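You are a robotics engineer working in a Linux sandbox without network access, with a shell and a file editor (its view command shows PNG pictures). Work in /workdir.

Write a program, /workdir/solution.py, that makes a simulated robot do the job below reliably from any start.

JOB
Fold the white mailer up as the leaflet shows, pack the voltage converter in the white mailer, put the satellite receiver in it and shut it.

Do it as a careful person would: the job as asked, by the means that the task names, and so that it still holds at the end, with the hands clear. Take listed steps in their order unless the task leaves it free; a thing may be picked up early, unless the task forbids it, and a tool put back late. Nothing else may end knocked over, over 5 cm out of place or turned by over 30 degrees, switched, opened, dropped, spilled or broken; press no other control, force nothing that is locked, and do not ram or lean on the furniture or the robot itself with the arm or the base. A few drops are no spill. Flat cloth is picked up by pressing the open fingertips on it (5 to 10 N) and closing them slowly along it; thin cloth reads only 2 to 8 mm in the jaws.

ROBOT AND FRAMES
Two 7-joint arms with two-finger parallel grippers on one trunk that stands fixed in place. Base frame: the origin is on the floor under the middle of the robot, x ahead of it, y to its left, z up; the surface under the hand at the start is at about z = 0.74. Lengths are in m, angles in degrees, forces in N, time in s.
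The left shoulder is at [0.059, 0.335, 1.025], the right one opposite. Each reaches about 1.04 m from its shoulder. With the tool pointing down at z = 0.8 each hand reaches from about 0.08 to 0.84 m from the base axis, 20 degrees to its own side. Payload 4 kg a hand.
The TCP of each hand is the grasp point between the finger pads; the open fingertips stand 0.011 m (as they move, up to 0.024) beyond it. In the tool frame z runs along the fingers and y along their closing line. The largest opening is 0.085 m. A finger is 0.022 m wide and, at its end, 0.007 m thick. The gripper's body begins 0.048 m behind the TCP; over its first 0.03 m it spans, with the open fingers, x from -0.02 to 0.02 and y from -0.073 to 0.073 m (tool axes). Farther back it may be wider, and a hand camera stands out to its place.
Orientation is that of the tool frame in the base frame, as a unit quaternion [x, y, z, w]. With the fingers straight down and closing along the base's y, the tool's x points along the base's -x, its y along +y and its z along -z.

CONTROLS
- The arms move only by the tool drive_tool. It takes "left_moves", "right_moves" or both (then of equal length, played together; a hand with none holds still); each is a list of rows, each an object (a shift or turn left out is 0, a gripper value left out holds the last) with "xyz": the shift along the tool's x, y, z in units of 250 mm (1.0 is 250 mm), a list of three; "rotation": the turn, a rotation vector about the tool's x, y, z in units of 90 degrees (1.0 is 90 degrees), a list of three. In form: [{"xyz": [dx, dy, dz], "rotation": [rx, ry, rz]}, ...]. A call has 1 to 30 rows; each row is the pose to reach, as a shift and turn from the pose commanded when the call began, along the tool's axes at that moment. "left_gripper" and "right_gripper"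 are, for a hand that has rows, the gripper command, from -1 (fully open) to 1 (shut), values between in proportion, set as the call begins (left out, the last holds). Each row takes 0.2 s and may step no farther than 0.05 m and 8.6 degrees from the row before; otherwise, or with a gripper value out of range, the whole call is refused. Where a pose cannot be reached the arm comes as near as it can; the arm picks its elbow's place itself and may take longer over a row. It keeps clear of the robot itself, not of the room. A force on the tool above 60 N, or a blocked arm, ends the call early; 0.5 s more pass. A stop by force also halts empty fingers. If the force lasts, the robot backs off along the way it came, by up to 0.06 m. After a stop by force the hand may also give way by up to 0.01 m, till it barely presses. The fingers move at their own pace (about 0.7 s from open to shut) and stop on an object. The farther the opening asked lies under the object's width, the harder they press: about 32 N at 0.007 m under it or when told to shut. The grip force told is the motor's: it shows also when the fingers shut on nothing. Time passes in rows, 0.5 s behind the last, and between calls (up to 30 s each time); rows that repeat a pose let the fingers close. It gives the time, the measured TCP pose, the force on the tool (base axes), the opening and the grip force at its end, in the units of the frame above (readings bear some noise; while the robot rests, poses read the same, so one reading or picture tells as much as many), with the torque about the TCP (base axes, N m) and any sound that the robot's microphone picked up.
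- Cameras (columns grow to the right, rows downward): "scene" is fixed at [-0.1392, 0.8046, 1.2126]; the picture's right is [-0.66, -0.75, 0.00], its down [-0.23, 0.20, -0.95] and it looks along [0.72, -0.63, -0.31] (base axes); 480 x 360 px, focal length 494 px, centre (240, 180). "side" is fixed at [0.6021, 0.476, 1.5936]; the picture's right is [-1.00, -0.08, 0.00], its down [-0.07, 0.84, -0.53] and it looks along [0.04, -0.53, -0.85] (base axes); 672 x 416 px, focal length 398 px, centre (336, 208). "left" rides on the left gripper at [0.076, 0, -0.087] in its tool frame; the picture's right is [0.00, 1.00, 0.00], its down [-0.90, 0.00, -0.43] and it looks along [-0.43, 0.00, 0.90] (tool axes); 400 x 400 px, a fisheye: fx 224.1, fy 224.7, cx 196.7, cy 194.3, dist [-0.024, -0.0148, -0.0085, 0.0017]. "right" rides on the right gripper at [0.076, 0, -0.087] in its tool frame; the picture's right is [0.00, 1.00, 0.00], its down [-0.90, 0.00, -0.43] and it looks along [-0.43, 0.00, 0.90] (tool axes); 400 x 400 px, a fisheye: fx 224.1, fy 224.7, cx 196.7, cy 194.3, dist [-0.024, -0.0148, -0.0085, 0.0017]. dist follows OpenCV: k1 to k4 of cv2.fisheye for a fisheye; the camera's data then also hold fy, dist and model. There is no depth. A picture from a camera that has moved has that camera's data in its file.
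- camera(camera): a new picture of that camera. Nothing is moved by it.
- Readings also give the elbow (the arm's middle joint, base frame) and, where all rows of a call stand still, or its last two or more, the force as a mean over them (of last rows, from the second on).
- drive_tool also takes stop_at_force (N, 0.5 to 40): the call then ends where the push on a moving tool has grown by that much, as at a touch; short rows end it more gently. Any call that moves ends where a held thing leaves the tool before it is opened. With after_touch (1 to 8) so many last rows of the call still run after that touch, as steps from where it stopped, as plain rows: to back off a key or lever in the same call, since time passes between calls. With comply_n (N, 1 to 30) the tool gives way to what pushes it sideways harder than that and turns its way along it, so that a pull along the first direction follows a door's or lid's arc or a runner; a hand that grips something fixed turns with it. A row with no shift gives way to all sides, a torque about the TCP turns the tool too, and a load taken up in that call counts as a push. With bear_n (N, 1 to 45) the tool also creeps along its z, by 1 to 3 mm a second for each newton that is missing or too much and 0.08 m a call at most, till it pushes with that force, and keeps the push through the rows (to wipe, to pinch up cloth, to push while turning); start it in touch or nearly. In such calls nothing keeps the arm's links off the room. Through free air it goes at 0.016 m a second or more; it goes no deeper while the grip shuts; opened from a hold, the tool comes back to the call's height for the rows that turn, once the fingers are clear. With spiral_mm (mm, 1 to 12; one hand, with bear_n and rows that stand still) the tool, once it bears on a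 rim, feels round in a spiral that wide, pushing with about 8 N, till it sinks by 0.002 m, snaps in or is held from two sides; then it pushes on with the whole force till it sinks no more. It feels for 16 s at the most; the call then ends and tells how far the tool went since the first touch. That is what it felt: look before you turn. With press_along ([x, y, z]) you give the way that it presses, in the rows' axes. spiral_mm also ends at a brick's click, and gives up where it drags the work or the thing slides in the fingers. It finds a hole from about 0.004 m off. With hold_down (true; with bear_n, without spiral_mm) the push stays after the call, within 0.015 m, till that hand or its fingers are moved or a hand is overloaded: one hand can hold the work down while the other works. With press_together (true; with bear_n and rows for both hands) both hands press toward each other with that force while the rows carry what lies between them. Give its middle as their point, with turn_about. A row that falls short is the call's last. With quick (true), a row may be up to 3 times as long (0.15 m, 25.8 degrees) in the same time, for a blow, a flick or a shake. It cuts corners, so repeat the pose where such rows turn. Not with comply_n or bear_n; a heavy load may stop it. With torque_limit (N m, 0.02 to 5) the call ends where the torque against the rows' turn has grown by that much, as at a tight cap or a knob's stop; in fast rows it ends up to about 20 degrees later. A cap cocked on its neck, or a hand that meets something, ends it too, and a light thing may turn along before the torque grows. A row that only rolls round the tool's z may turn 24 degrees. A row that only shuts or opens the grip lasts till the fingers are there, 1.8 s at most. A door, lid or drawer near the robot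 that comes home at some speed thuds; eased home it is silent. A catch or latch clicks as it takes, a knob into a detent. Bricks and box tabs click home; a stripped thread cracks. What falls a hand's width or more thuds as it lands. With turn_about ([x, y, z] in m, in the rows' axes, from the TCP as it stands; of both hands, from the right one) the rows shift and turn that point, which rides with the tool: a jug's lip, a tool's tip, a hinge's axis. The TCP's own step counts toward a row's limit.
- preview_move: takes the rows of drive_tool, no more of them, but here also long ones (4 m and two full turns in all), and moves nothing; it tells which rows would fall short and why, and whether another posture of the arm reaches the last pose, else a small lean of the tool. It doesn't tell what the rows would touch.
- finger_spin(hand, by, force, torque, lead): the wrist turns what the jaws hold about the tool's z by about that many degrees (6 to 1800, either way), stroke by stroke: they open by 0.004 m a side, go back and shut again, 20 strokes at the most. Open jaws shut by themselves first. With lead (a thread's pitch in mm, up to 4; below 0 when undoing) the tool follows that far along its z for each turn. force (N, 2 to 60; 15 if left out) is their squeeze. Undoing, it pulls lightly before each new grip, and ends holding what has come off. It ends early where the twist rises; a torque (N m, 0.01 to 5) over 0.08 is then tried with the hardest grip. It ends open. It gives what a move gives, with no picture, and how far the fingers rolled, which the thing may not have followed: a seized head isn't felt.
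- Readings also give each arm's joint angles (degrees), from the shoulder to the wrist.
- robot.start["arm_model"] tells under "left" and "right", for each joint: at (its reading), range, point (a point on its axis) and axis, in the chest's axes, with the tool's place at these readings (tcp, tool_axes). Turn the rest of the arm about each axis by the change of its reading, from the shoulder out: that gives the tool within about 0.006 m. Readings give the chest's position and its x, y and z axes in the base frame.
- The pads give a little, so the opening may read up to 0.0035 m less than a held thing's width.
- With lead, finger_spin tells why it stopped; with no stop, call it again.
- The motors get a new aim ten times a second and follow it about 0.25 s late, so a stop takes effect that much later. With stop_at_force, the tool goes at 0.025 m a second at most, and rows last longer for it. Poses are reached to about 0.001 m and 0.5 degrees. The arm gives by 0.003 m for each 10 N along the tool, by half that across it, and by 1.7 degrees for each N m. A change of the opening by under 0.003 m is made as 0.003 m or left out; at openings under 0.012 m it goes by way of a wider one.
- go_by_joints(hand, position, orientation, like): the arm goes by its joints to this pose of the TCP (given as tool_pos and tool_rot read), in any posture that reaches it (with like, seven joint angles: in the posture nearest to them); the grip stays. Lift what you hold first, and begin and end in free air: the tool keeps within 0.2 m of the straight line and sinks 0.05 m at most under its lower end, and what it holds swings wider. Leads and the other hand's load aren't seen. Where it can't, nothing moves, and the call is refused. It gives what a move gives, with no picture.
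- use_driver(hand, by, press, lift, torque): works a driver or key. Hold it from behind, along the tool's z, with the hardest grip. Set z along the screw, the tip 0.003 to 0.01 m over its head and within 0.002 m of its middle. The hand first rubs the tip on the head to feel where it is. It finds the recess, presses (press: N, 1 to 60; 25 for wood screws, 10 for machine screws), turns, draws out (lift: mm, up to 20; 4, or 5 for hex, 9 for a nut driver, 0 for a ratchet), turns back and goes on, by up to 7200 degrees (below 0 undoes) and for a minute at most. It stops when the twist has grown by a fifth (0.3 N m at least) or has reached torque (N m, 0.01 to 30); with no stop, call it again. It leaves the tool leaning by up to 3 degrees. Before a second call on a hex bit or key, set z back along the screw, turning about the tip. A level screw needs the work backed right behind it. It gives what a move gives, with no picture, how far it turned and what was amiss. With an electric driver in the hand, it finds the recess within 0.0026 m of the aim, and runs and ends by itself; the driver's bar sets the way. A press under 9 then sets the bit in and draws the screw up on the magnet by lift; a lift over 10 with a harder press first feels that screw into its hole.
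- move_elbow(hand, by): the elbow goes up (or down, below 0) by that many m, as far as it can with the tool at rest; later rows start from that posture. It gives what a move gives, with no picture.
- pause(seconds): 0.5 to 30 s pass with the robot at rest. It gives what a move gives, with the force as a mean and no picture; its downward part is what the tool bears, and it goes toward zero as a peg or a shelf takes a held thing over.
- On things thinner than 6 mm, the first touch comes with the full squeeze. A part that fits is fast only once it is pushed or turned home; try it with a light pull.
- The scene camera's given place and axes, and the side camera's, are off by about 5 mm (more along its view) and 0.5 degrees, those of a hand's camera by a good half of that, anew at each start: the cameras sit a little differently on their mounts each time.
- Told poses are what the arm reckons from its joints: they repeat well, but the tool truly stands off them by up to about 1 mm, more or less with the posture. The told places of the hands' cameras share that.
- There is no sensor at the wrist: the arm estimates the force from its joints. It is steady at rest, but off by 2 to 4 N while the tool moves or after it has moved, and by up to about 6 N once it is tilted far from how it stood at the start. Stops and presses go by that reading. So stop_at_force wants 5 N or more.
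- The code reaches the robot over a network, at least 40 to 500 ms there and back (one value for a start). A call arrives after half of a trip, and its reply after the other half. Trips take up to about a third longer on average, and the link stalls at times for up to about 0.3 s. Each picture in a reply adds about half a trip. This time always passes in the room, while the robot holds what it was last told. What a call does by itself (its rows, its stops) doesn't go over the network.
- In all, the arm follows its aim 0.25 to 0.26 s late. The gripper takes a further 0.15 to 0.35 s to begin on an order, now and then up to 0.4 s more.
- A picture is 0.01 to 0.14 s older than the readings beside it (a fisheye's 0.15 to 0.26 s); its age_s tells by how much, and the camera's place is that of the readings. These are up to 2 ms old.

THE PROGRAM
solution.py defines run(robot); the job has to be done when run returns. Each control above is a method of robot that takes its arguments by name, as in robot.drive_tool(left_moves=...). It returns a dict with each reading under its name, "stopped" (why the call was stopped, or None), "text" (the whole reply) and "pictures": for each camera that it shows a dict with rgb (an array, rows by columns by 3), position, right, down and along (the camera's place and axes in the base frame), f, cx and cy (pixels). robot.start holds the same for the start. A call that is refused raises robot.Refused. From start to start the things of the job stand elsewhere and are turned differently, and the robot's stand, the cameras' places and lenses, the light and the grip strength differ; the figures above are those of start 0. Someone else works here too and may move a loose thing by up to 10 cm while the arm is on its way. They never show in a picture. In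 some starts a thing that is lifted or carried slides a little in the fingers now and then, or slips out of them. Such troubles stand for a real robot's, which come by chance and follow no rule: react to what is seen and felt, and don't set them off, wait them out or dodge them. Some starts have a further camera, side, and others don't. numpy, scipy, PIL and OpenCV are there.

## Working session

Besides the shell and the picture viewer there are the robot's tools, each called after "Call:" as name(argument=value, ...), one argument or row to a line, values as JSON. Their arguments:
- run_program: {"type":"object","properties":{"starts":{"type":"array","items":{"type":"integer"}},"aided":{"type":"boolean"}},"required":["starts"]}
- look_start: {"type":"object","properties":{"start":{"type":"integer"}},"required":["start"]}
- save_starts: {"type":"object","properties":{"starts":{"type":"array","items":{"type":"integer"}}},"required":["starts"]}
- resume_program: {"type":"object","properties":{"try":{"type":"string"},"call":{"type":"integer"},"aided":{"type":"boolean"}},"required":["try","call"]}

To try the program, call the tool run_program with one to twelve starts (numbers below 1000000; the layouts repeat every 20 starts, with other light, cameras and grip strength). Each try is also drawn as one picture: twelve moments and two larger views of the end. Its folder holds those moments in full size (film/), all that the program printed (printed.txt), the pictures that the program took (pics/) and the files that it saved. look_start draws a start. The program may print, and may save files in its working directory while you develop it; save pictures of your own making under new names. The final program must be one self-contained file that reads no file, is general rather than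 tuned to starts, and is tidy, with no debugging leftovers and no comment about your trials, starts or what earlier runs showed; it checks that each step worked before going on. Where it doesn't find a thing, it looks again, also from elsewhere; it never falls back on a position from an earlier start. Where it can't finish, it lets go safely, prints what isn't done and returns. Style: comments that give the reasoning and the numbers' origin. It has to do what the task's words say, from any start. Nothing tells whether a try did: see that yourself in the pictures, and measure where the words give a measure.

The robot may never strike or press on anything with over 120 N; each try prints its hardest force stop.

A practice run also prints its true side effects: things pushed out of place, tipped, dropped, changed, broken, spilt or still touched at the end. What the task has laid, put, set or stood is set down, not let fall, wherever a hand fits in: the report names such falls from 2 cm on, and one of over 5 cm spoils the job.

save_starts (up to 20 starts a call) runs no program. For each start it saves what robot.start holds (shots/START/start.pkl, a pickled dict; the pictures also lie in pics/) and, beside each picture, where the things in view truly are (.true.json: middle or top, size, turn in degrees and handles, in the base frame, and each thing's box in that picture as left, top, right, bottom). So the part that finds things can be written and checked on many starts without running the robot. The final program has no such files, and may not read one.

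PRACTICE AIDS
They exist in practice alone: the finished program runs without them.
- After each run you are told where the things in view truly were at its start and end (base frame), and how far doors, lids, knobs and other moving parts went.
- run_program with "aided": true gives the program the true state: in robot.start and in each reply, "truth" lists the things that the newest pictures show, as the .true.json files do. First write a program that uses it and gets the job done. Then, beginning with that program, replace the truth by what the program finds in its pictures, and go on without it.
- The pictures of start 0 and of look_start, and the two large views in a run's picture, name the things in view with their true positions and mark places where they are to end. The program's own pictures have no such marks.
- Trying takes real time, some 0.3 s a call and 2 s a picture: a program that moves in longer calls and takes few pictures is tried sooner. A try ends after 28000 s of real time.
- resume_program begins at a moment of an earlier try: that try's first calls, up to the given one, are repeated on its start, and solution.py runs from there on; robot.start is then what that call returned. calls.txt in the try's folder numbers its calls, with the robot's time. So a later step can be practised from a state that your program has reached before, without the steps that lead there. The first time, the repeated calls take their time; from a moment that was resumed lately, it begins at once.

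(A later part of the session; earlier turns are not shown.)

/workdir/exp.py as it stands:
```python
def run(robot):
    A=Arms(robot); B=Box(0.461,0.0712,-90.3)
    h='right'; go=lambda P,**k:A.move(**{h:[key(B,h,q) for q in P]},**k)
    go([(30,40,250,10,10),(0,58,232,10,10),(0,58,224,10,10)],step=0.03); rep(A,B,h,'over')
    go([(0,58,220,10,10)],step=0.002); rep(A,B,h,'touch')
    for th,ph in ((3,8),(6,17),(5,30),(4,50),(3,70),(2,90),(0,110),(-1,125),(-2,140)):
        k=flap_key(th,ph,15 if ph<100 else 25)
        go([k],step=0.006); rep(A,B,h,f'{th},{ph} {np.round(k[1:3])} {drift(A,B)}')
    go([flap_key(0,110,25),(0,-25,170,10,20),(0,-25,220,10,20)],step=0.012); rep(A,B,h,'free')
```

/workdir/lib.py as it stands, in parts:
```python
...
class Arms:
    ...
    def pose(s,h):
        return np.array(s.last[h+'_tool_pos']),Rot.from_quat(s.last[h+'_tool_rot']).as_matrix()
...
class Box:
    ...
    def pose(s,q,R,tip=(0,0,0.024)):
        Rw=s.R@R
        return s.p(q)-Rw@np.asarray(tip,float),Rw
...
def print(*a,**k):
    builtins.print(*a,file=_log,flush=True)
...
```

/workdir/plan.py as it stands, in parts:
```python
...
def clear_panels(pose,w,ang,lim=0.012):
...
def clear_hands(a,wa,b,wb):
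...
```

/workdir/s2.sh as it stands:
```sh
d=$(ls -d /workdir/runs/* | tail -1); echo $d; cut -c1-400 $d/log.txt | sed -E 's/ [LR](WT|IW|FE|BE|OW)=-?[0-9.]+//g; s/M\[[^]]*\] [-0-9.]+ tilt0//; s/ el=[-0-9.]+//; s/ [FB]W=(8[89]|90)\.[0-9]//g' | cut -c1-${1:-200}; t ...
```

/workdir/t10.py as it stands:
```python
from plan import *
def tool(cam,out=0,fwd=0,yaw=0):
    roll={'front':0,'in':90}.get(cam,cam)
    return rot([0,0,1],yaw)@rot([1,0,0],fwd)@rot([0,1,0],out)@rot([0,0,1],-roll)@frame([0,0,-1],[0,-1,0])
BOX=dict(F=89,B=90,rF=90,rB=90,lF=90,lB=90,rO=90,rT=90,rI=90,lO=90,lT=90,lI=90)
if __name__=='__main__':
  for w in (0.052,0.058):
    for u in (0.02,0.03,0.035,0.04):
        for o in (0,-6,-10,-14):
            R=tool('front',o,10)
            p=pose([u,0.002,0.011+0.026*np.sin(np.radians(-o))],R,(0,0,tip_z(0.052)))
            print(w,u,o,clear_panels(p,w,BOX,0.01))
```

Call:
resume_program(
  try="059_start4",
  call=239,
  aided=true,
)

```text
start 4: the program ran to its end; ended at 477 s after 12 calls; force stops 0; side effects: pm box left side is still touched; pm box left inner is still touched; picture: runs/060_start4/film.png
truly, at the start (base frame, m): white mailer middle [0.368, 0.089, 0.741], turned -97.0 degrees; voltage converter middle [0.596, -0.269, 0.761], turned 116.0 degrees; white mailer inside top [0.372, 0.088, 0.743], turned -97.0 degrees; satellite receiver middle [0.512, -0.311, 0.761], turned 116.0 degrees; small work board middle [0.554, -0.29, 0.746], turned 116.0 degrees; white mailer back wall middle [0.452, 0.078, 0.741], turned to -0.0 degrees (shut 90.0, open 0.0); white mailer lid middle [0.534, 0.068, 0.741], turned to -0.0 degrees (shut 90.0, open 0.0); white mailer left back ear middle [0.464, 0.192, 0.741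], turned to 0.0 degrees (shut 90.0, open 0.0); white mailer right back ear middle [0.437, -0.034, 0.741], turned to 0.0 degrees (shut 90.0, open 0.0); white mailer left lid wing middle [0.547, 0.172, 0.741], turned to 0.0 degrees (shut 90.0, open 0.0); white mailer right lid wing middle [0.522, -0.035, 0.741], turned to 0.0 degrees (shut 90.0, open 0.0); white mailer left outer wall middle [0.383, 0.212, 0.741], turned to -0.0 degrees (shut 90.0, open 0.0); white mailer right outer wall middle [0.353, -0.034, 0.741], turned to -0.0 degrees (shut 90.0, open 0.0); white mailer tuck flap middle [0.613, 0.059, 0.741], turned to -0.0 degrees (shut 90.0, open 0.0); white mailer front wall middle [0.285, 0.099, 0.741], turned to 0.0 degrees (shut 90.0, open 0.0); white mailer left wall top middle [0.387, 0.246, 0.741], turned to 0.0 degrees (shut 90.0, open 0.0)
truly, at the end (base frame, m): white mailer middle [0.462, 0.071, 0.741], turned -90.0 degrees; voltage converter middle [0.466, 0.11, 0.752], turned 180.0 degrees; white mailer inside top [0.466, 0.071, 0.743], turned -90.0 degrees; satellite receiver middle [0.465, 0.036, 0.752], turned -180.0 degrees; white mailer left wall top middle [0.462, 0.161, 0.802], turned to 91.9 degrees (shut 90.0, open 0.0); white mailer left inner wall middle [0.462, 0.158, 0.772], turned to 88.6 degrees (shut 90.0, open 0.0); white mailer left outer wall middle [0.462, 0.165, 0.772], turned to 90.0 degrees (shut 90.0, open 0.0); white mailer left front ear middle [0.432, 0.162, 0.771], turned to 89.5 degrees (shut 90.0, open 0.0); white mailer left lid wing middle [0.493, 0.151, 0.855], turned to 96.1 degrees (shut 90.0, open 0.0); white mailer tuck flap middle [0.49, 0.071, 0.919], turned to 63.3 degrees (shut 90.0, open 0.0); white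 mailer front wall middle [0.407, 0.072, 0.772], turned to 89.6 degrees (shut 90.0, open 0.0); white mailer back wall middle [0.516, 0.071, 0.772], turned to 89.8 degrees (shut 90.0, open 0.0); white mailer lid middle [0.515, 0.071, 0.855], turned to 1.1 degrees (shut 90.0, open 0.0); white mailer right lid wing middle [0.493, -0.007, 0.855], turned to 98.2 degrees (shut 90.0, open 0.0); white mailer right inner wall middle [0.461, -0.015, 0.773], turned to 94.5 degrees (shut 90.0, open 0.0); white mailer right wall top middle [0.461, -0.019, 0.803], turned to 84.8 degrees (shut 90.0, open 0.0)
truly, parts that move: white mailer back wall turns from 90 (shut) to 0 (open) degrees: -0 at the start, -0 to 90.9 on the way, 89.8 at the end; white mailer lid turns from 90 (shut) to 0 (open) degrees: -0 at the start, -2.8 to 11.9 on the way, 1.1 at the end; white mailer left back ear turns from 90 (shut) to 0 (open) degrees: 0 at the start, 0 to 0 on the way, 0 at the end; white mailer right back ear turns from 90 (shut) to 0 (open) degrees: 0 at the start, 0 to 0 on the way, 0 at the end; white mailer left lid wing turns from 90 (shut) to 0 (open) degrees: 0 at the start, 0 to 96.2 on the way, 96.1 at the end; white mailer right lid wing turns from 90 (shut) to 0 (open) degrees: 0 at the start, 0 to 169.2 on the way, 98.2 at the end; white mailer left outer wall turns from 90 (shut) to 0 (open) degrees: -0 at the start, -0 to 90.1 on the way, 90 at the end; white mailer right outer wall turns from 90 (shut) to 0 (open) degrees: -0 at the start, -0 to 89.9 on the way, 89.6 at the end
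```

```bash
cd /workdir && ./s2.sh
```

```text
/workdir/runs/060_start4
[1] over t=462 oF=10 tip=[-1.4, 57.6, 224.0] F=[-0.2, -1.4, 0.7]  LLW=96.1 L=-1.5 RLW=98.2
[2] touch t=463 oF=10 tip=[-1.4, 57.9, 221.8] F=[-0.8, -1.4, 3.5]  LLW=96.1 L=-1.5 RLW=98.2
[3] 3,8 [ 40. 221.] drift=[-0.2, -0.1],0.05 t=465 oF=11 tip=[-0.7, 38.8, 221.2] F=[-0.8, -0.1, 1.6]  TF=0.7 LLW=96.1 L=3.9 RLW=98.2
[4] 6,17 [ 23. 217.] drift=[-0.2, -0.1],0.05 t=466 oF=10 tip=[-0.8, 22.5, 218.9] F=[0.2, -1.0, 2.6]  TF=2.5 LLW=96.1 L=8.1 RLW=98.2
[5] 5,30 [ 15. 212.] drift=[-0.2, -0.1],0.05 t=467 oF=9 tip=[-1.1, 14.7, 217.0] F=[0.9, -2.4, 8.3]  TF=4.2 LLW=96.1 L=10.3 RLW=98.2
[6] 4,50 [  4. 200.] drift=[-0.2, -0.1],0.05 t=468 oF=8 tip=[-0.6, 1.7, 211.8] F=[3.5, -5.7, 19.0]  TF=16.4 LLW=96.1 L=11.9 RLW=98.2
[7] 3,70 [ -3. 184.] drift=[-0.2, -0.1],0.05 t=470 oF=9 tip=[-1.0, -5.0, 186.7] F=[1.3, -3.9, 4.4]  TF=66.7 LLW=96.1 L=2.5 RLW=98.2
[8] 2,90 [ -4. 167.] drift=[0.3, 0.0],0.30 t=471 oF=9 tip=[-0.9, -5.6, 168.0] F=[1.1, -4.3, 5.6]  TF=88.7 LLW=96.1 L=1.0 RLW=98.2
[9] 0,110 [  2. 150.] drift=[0.3, 0.0],0.30 t=472 oF=8 tip=[-1.3, 1.5, 150.7] F=[-1.1, -3.6, 2.5]  TF=109.0 LLW=96.1 L=-1.0 RLW=98.2
[10] -1,125 [  9. 139.] drift=[0.3, 0.1],-0.03 t=474 oF=8 tip=[-1.3, 6.9, 144.4] F=[-0.2, -6.6, 9.3]  TF=115.9 LLW=96.1 RLW=98.2 BW=87.2
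[11] -2,140 [ 17. 131.] drift=[0.3, 1.0],0.30 t=474 oF=9 tip=[-1.2, 14.0, 144.9] F=[4.1, -13.1, 21.4]  TF=116.1 LLW=96.1 L=2.1 RLW=98.2 BW=84.1
[12] free t=477 oF=8 tip=[-0.9, -25.6, 220.5] F=[-1.2, -1.2, -0.9]  LLW=96.1 TF=63.3 L=1.1 RLW=98.2
251 477.4 s drive_tool
```

```bash
cd /workdir && cat > t12.py <<'E'
from t10 import *
def sind(a): return np.sin(np.radians(a))
def cosd(a): return np.cos(np.radians(a))
def flap_pt(th,ph,r=54.5,n=0):
    a=th+ph
    return 54-104.5*sind(th)-r*sind(a)+n*cosd(a),62.5+104.5*cosd(th)+r*cosd(a)+n*sind(a)
M=np.diag([-1,1,1]); N=np.diag([1,-1,1])
def L(q,R): return pose(M@np.array(q)/1000,M@R@N,(0,0,0.024))
def Rr(q,R): return pose(np.array(q)/1000,R,(0,0,0.024))
stop=L((-5,68,35),tool('front',45,-10,15))
for th,ph in ((0,0),(2,90),(0,110),(20,111),(40,111),(60,111),(65,110)):
    f=25 if ph>100 else 15
    if th+ph<90+f: v,z=flap_pt(th,ph,54.5,1.5)
    else:
        v,z=flap_pt(th,ph,43.5,1.5); v-=11*cosd(f); z-=11*sind(f)
    r=Rr((10,v,z),tool('front',15,f)); a={**BOX,'rW':97,'lW':97,'L':th,'T':ph}
    print(th,ph,round(v),round(z),'R:',clear_panels(r,0,a,0.008),'| L:',clear_panels(stop,0,a,0.008),clear_hands(r,0,stop,0))
for q in ((10,60,90),(20,-5,100),(20,-8,92)):
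    p=L(q,tool('front',35,0,15)); print(q,clear_panels(p,0,a,0.008),clear_hands(r,0,p,0))
p=L((10,-30,68),tool('front',35,0,15)); print(clear_panels(p,0,{**a,'L':90,'T':90},0.008))
E
python t12.py
```

```text
0 0 56 222 R: T:pad-=-3.4 T:back-=6.6 | L: B:pad-=1.7 B:spring+=6.4 L:spring-=5.2 lW:cam=-3.9 85(pad+,coup-)
2 90 -4 167 R: T:pad-=-1.9 | L: B:pad-=1.7 B:spring+=6.4 L:spring-=5.6 lW:cam=-3.8 77(pad+,base)
0 110 2 150 R: T:pad-=-1.8 | L: B:pad-=1.7 B:spring+=6.4 L:spring-=5.2 lW:cam=-3.9 66(pad+,base)
20 111 -26 129 R: T:pad-=-1.5 | L: B:pad-=1.7 B:spring+=6.4 L:cam=-5.6 lW:cam=-5.3 83(pad+,cam)
40 111 -46 101 R: T:pad-=-1.0 | L: B:pad-=1.7 B:spring+=6.4 L:spring+=6.4 96(pad+,cam)
60 111 -55 67 R: F:pad-=1.2 T:pad-=-0.5 T:back-=7.9 | L: B:pad-=1.7 B:spring+=6.4 L:spring+=6.4 104(fol+,cam)
65 110 -56 59 R: F:pad-=-4.7 F:back-=4.5 T:pad-=-0.5 T:back-=7.6 | L: B:pad-=1.7 B:spring+=6.4 L:spring+=6.4 104(pad-,pad-)
(10, 60, 90)  94(base,cam)
(20, -5, 100) L:pad+=0.2 46(spring+,pad-)
(20, -8, 92) L:pad+=-5.0 L:back+=0.5 44(pad+,pad-)
L:pad+=-0.5 L:back+=6.6
```

```bash
cd /workdir && ls && wc -l lib.py sk.py exp.py && cat lib.py
```

```text
exp.py
geo.py
ikm.py
last.sh
lib.py
log.txt
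mk.sh
model.py
ov.py
pics
plan.py
poses.pkl
runs
s2.sh
short.sh
shots
sk.py
solution.py
start0
t1.py
t10.py
t11.py
t12.py
t2.py
t3.py
t4.py
t5.py
t6.py
t7.py
t8.py
t9.py
tools_common.py
v
  203 lib.py
  208 sk.py
    9 exp.py
  420 total
import numpy as np, cv2, pickle
from scipy.spatial.transform import Rotation as Rot, Slerp
np.set_printoptions(precision=4,suppress=True,linewidth=200)
HANDS=('left','right')
def unit(v):
    v=np.asarray(v,float); return v/np.linalg.norm(v)
def frame(z,x):
    z=unit(z); x=np.asarray(x,float); x=unit(x-z*(x@z)); return np.stack([x,np.cross(z,x),z],1)
def rot(axis,deg):
    return Rot.from_rotvec(unit(axis)*np.radians(deg)).as_matrix()
class Arms:
    def __init__(s,robot):
        s.r=robot; s.last=robot.start; s.cmd={}; s.n=0
        for h in HANDS: s.sync(h)
    def pose(s,h):
        return np.array(s.last[h+'_tool_pos']),Rot.from_quat(s.last[h+'_tool_rot']).as_matrix()
    def sync(s,h): s.cmd[h]=s.pose(h)
    def force(s,h): return np.array(s.last[h+'_ft_force'])
    def show(s,tag=''):
        L=s.last
        print(f"[{s.n}] {tag} t={L['time_s']} stop={L['stopped']}", *[f"\n     {h[0]} p={np.array(L[h+'_tool_pos'])} err={(np.array(L[h+'_tool_pos'])-s.cmd[h][0])*1000} F={L[h+'_ft_force']} w={L[h+'_grip_width']} q={L[h+'_joint angles']}" for h in HANDS])
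        for l in L['text'].split('\n'):
            if not (l.startswith(('left_','right_','time_s','chest'))): print('     >',l)
    def path(s,paths,step=0.04,turn=8.0):
        n=max(len(p) for p in paths.values())
        cur={h:s.cmd[h] for h in paths}; out={h:[] for h in paths}
        for i in range(n):
            nxt={h:paths[h][min(i,len(paths[h])-1)] for h in paths}
            k=1
            for h in paths:
                k=max(k,int(np.ceil(np.linalg.norm(nxt[h][0]-cur[h][0])/step-1e-6)),int(np.ceil(np.degrees(Rot.from_matrix(cur[h][1].T@nxt[h][1]).magnitude())/turn-1e-6)))
            for h in paths:
                rv=Rot.from_matrix(cur[h][1].T@nxt[h][1]).as_rotvec()
                for j in range(1,k+1):
                    out[h].append((cur[h][0]+(nxt[h][0]-cur[h][0])*j/k,cur[h][1]@Rot.from_rotvec(rv*j/k).as_matrix()))
            cur=nxt
        return out
    def rows(s,h,poses):
        p0,R0=s.cmd[h]
        return [{'xyz':(R0.T@(p-p0)/0.25).tolist(),'rotation':(Rot.from_matrix(R0.T@R).as_rotvec()/(np.pi/2)).tolist()} for p,R in poses]
    def move(s,left=None,right=None,step=0.04,turn=8.0,grip=None,**kw):
        paths={h:p for h,p in (('left',left),('right',right)) if p is not None}
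        out=s.path(paths,step,turn); n=len(next(iter(out.values())))
        for a in range(0,n,30):
            args=dict(kw)
            for h in out:
                args[h+'_moves']=s.rows(h,out[h][a:a+30])
                if grip and h in grip and a==0: args[h+'_gripper']=1-2*grip[h]/0.085
            s.last=s.r.drive_tool(**args); s.n+=1
            if 'out of reach' in s.last['text'] or 'short by' in s.last['text']:
                brief(s,'SHORT'); print(s.last['left_joint angles'],s.last['right_joint angles'])
                if STRICT: raise SystemExit
            if s.last['stopped'] or 'bear_n' in kw:
                for h in (HANDS if s.last['stopped'] else out): s.sync(h)
                if s.last['stopped']:
                    print('   STOPPED:',str(s.last['stopped'])[:200]); return False
            else:
                for h in out: s.cmd[h]=out[h][a:a+30][-1]
        return True
    def cam(s,name):
        r=s.r.camera(camera=name); s.n+=1
        s.truth=r.get('truth')
        return r['pictures'][name]
TABLE=0.74
class Box:
    def __init__(s,x,y,yaw):
        s.o=np.array([x,y,TABLE]); s.R=rot([0,0,1],yaw); s.yaw=yaw
    def p(s,q): return s.o+s.R@np.asarray(q,float)
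    def inv(s,p): return s.R.T@(np.asarray(p)-s.o)
    def pose(s,q,R,tip=(0,0,0.024)):
        Rw=s.R@R
        return s.p(q)-Rw@np.asarray(tip,float),Rw
def truebox(tr):
    t={x['name']:x for x in tr}
    m=t['white mailer']; return Box(m['centre'][0],m['centre'][1],m['yaw'])
def angles(tr):
    out=[]
    for t in tr or []:
        if t['name']=='white mailer': out.insert(0,f"M{t['centre']} {t['yaw']} tilt{t['tilt']}")
        if 'now' in t and abs(t['now'])>0.5: out.append(''.join(w[0] for w in t['name'].split()[2:]).upper()+f"={t['now']}")
    return ' '.join(out)
def brief(A,tag):
    L=A.last
    print(f"[{A.n}] {tag} t={L['time_s']} {'STOP ' if L['stopped'] else ''}",*[f"{h[0]}:F={L[h+'_ft_force']} e={np.round((np.array(L[h+'_tool_pos'])-A.cmd[h][0])*1000,1).tolist()}" for h in HANDS],angles(L.get('truth')))
    for l in L['text'].split('\n'):
        if not (l.startswith(('left_','right_','time_s','chest','left joints allow','right joints allow','truth')) or 'changed by as much' in l): print('     >',l[:300])
import builtins
_log=open('log.txt','w')
def print(*a,**k):
    builtins.print(*a,file=_log,flush=True)
def ang(A,name):
    for t in A.last.get('truth') or []:
        if t['name']=='white mailer '+name: return t['now']
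def one(A,B,h,tag,tip=(0,0,0.024)):
    p,R=A.pose(h)
    print(f"[{A.n}] {tag} {'STOP ' if A.last['stopped'] else ''}tip={np.round(B.inv(p+R@np.array(tip))*1000,1).tolist()} F={np.round(B.R.T@A.force(h),1).tolist()}",angles(A.last.get('truth')))
def tip_z(w):
    L=np.hypot(0.037,0.044); return 0.011+np.sqrt(L*L-(0.037-(0.0853-w)/2)**2)-0.044
def hold(A,B,h,q,R,tip,n=35,above=0.05):
    q=np.array(q,float)
    A.move(**{h:[B.pose(q+[0,0,above],R,tip),B.pose(q+[0,0,0.003],R,tip)]},grip=None)
    A.move(**{h:[A.cmd[h]]*8},bear_n=n,hold_down=True,press_along=(A.cmd[h][1].T@[0,0,-1]).tolist())
def sind(a): return np.sin(np.radians(a))
def cosd(a): return np.cos(np.radians(a))
def roll(A,**turns):
    n=int(np.ceil(max(abs(t) for t in turns.values())/23))
    args={h+'_moves':[{'rotation':[0,0,t*k/n/90]} for k in range(1,n+1)] for h,t in turns.items()}
    A.last=A.r.drive_tool(**args); A.n+=1
    for h,t in turns.items(): A.cmd[h]=(A.cmd[h][0],A.cmd[h][1]@rot([0,0,1],t))

class Arm:
    def __init__(s,start,h):
        m=start['arm_model'][h]; s.at=np.array(m['at']); s.rng=np.array(m['range']); s.pt=np.array(m['point'])+start['chest position']
        s.ax=np.array([unit(a) for a in m['axis']]); s.tcp=np.array(m['tcp'])+start['chest position']; s.R=Rot.from_matrix(np.array(m['tool_axes']).T).as_matrix()
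    def fk(s,q):
        R=np.eye(3); t=np.zeros(3); pts=[]; axs=[]
        for i in range(7):
            pts.append(R@s.pt[i]+t); axs.append(R@s.ax[i])
            Q=Rot.from_rotvec(s.ax[i]*np.radians(q[i]-s.at[i])).as_matrix()
            t=R@(s.pt[i]-Q@s.pt[i])+t; R=R@Q
        return R@s.tcp+t,R@s.R,np.array(pts),np.array(axs)
    def posture(s,p,R):
        q=np.array([0,35,-25,90,15,65,0.]); nom=q.copy()
        for k in range(25):
            p0,R0,pts,axs=s.fk(q)
            z=np.cross(R0[:,2],R[:,2]); J=np.r_[np.cross(axs,p0-pts).T,0.3*(np.eye(3)-np.outer(R0[:,2],R0[:,2]))@axs.T][:,:6]
            Ji=J.T@np.linalg.inv(J@J.T+1e-4*np.eye(6))
            g=np.zeros(6); g[2]=np.radians(nom[2]-q[2])
            dq=Ji@np.r_[p-p0,0.3*z]+(np.eye(6)-Ji@J)@g*(k<20)
            q[:6]+=np.degrees(dq)*min(1,0.4/max(np.abs(dq).max(),1e-9))
        p0,R0,pts,axs=s.fk(q)
        q[6]=np.degrees(Rot.from_matrix(R@R0.T).as_rotvec()@axs[6])
        if q[6]<-168: q[6]+=360
        return q
def goto(A,h,pose):
    q=Arm(MODEL,h).posture(*pose)
    A.last=A.r.go_by_joints(hand=h,position=pose[0].tolist(),orientation=Rot.from_matrix(pose[1]).as_quat().tolist(),like=np.clip(q,-172,172).tolist()); A.n+=1
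    A.sync(h); print('goto',h,np.round(q).tolist(),A.last[h+'_joint angles'],A.last['time_s'],np.round((A.cmd[h][0]-pose[0])*1000,1))
def bearing(h,R):
    # where the camera points once the tool is stood upright: 0 toward the robot, 90 inward, 180 away
    ax=np.cross(R[:,2],[0,0,-1]); n=np.linalg.norm(ax)
    x=Rot.from_rotvec(ax/max(n,1e-9)*np.arctan2(n,-R[2,2])).apply(R[:,0])
    return (np.degrees(np.arctan2(x[1]*SIDE[h],-x[0]))+60)%360-60
def swing_twist(A,h,pose):
    p0,R0=A.cmd[h]; p1,R1=pose
    ax=np.cross(R0[:,2],R1[:,2]); n=np.linalg.norm(ax)
    sw=ax/max(n,1e-9)*np.arctan2(n,R0[:,2]@R1[:,2])
    D=(Rot.from_rotvec(sw).as_matrix()@R0).T@R1; tw=np.degrees(np.arctan2(D[1,0],D[0,0]))
    want=(bearing(h,R1)-bearing(h,R0))*SIDE[h]
    tw+=360*np.round((want-tw)/360)
    return sw,tw
def travel(A,grip=None,**goal):
    st={h:swing_twist(A,h,g) for h,g in goal.items()}
    n=int(np.ceil(max(max(np.linalg.norm(goal[h][0]-A.cmd[h][0])/0.045,np.hypot(np.degrees(np.linalg.norm(sw)),tw)/16) for h,(sw,tw) in st.items())+1e-6))
    paths={h:[(A.cmd[h][0]+(goal[h][0]-A.cmd[h][0])*k/n,Rot.from_rotvec(sw*k/n).as_matrix()@A.cmd[h][1]@rot([0,0,1],tw*k/n)) for k in range(1,n+1)] for h,(sw,tw) in st.items()}
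    A.move(**paths,step=0.14,turn=25,quick=True,grip=grip)
    print('travel',{h:round(t) for h,(s,t) in st.items()},A.last['time_s'],[np.round(A.last[h+'_joint angles']).tolist() for h in goal])
def normal(A):
    for h in HANDS:
        q=A.last[h+'_joint angles']
        if q[2]>10 or q[1]<0:
            goto(A,h,(np.array([0.45,0.25 if h=='left' else -0.25,1.0]),frame([0,0,-1],[-1,-0.6*(-SIDE[h]),0])))
def tipat(A,B,h,tip):
    p,R=A.pose(h); return B.inv(p+R@np.array(tip))

MODEL={'arm_model': {'left': {'at': [17.15, 22.92, -21.98, 79.61, 8.55, 78.93, 140.8], 'range': [[-175.0, 175.0], [-126.0, 126.0], [-175.0, 175.0], [2.0, 145.0], [-175.0, 175.0], [-117.0, 117.0], [-175.0, 175.0]], 'point': [[0.06, 0.33, -0.1284], [0.0616, 0.3351, 0.0], [0.1418, 0.3171, 0.1938], [0.2162, 0.2879, 0.3885], [0.371, 0.1536, 0.35], [0.4516, 0.0878, 0.33], [0.4518, 0.0874, 0.1625]], 'axis': [[0.0, 0.0, -1.0], [0.2949, 0.9555, 0.0], [0.3721, -0.1149, 0.921], [0.6029, 0.7844, -0.1458], [0.7613, -0.6203, -0.1891], [0.6317, 0.7752, 0.0003], [0.0024, -0.0016, -1.0]], 'slides': [False, False, False, False, False, False, False], 'tcp': [0.4522, 0.0871, 0.0205], 'tool_axes': [[-1.0, -0.0004, -0.0024], [-0.0004, 1.0, -0.0016], [0.0024, -0.0016, -1.0]]}, 'right': {'at': [-35.29, 23.34, -58.02, 92.8, 20.33, 75.22, 154.11], 'range': [[-175.0, 175.0], [-126.0, 126.0], [-175.0, 175.0], [2.0, 145.0], [-175.0, 175.0], [-117.0, 117.0], [-175.0, 175.0]], 'point': [[0.06, -0.33, -0.1284], [0.0569, -0.3344, 0.0], [0.1213, -0.3878, 0.1932], [0.1872, -0.4303, 0.3885], [0.3665, -0.3367, 0.3376], [0.4586, -0.2919, 0.3106], [0.4586, -0.2916, 0.1432]], 'axis': [[0.0, 0.0, 1.0], [0.5778, 0.8162, 0.0], [-0.3234, 0.2289, -0.9181], [-0.3296, 0.8823, 0.3361], [-0.8701, -0.422, 0.2545], [-0.4364, 0.8998, 0.0001], [-0.0005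, -0.0003, 1.0]], 'slides': [False, False, False, False, False, False, False], 'tcp': [0.4586, -0.2916, 0.0011], 'tool_axes': [[-1.0, 0.0003, -0.0005], [0.0003, 1.0, 0.0003], [0.0005, 0.0003, -1.0]]}}, 'chest position': [0, 0, 1.025]}

SIDE={'left':-1,'right':1}
def tool(cam,out=0,fwd=0,yaw=0):
    roll={'front':0,'in':90}.get(cam,cam)
    return rot([0,0,1],yaw)@rot([1,0,0],fwd)@rot([0,1,0],out)@rot([0,0,1],-roll)@frame([0,0,-1],[0,-1,0])
def mp(B,h,q,R,tip):
    s=SIDE[h]; M=np.diag([s,1,1]); N=np.diag([1,s,1])
    return B.pose(M@np.asarray(q,float),M@R@N,N@np.asarray(tip,float))
def rep(A,B,h,tag,tip=(0,0,0.024)):
    o='left' if h=='right' else 'right'
    one(A,B,h,f"{tag} t={A.last['time_s']:.0f} oF={A.force(o)[2]:.0f} el={A.last['right_elbow'][1]:.2f}",(tip[0],tip[1]*SIDE[h],tip[2]))
def press(A,h,n):
    A.move(**{h:[A.cmd[h]]*8},bear_n=n,hold_down=True,press_along=(A.cmd[h][1].T@[0,0,-1]).tolist())
def rise(A,h,dz):
    p,R=A.cmd[h]; A.move(**{h:[(p+[0,0,dz],R)]},step=0.03); A.sync(h)

STRICT=True
REF={'front wall':(0,-0.054),'back wall':(0,0.054)}
for _n,_s in (('right',1),('left',-1)):
    REF[_n+' outer wall']=(_s*0.0934,0)
FLAT={'front wall':(0,-0.0843),'back wall':(0,0.0845),'lid':(0,0.167),'tuck flap':(0,0.2467)}
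for _n,_s in (('right',1),('left',-1)):
    FLAT.update({_n+' outer wall':(_s*0.1238,0),_n+' wall top':(_s*0.1576,0),_n+' inner wall':(_s*0.191,0)})
def finebox(tr):
    a=[];b=[]
    for t in tr:
        n=t['name'][13:]
        if t['name']=='white mailer': a.append((0,0)); b.append(t['centre'][:2]); y0=t['yaw']
        if n in REF: a.append(REF[n]); b.append(t['pivot'][:2])
        if n in FLAT and abs(t['centre'][2]-0.7415)<0.0015: a.append(FLAT[n]); b.append(t['centre'][:2])
    a=np.array(a); b=np.array(b); A_=a-a.mean(0); B_=b-b.mean(0)
    y=np.degrees(np.arctan2((A_[:,0]*B_[:,1]-A_[:,1]*B_[:,0]).sum(),(A_*B_).sum()))
    if len(a)<4: y=y0
    o=b.mean(0)-rot([0,0,1],y)[:2,:2]@a.mean(0)
    return Box(o[0],o[1],y)
def drift(A,B):
    N=finebox(A.last['truth']); return f"drift={np.round(B.inv(N.o)[:2]*1000,1).tolist()},{N.yaw-B.yaw:.2f}"
```

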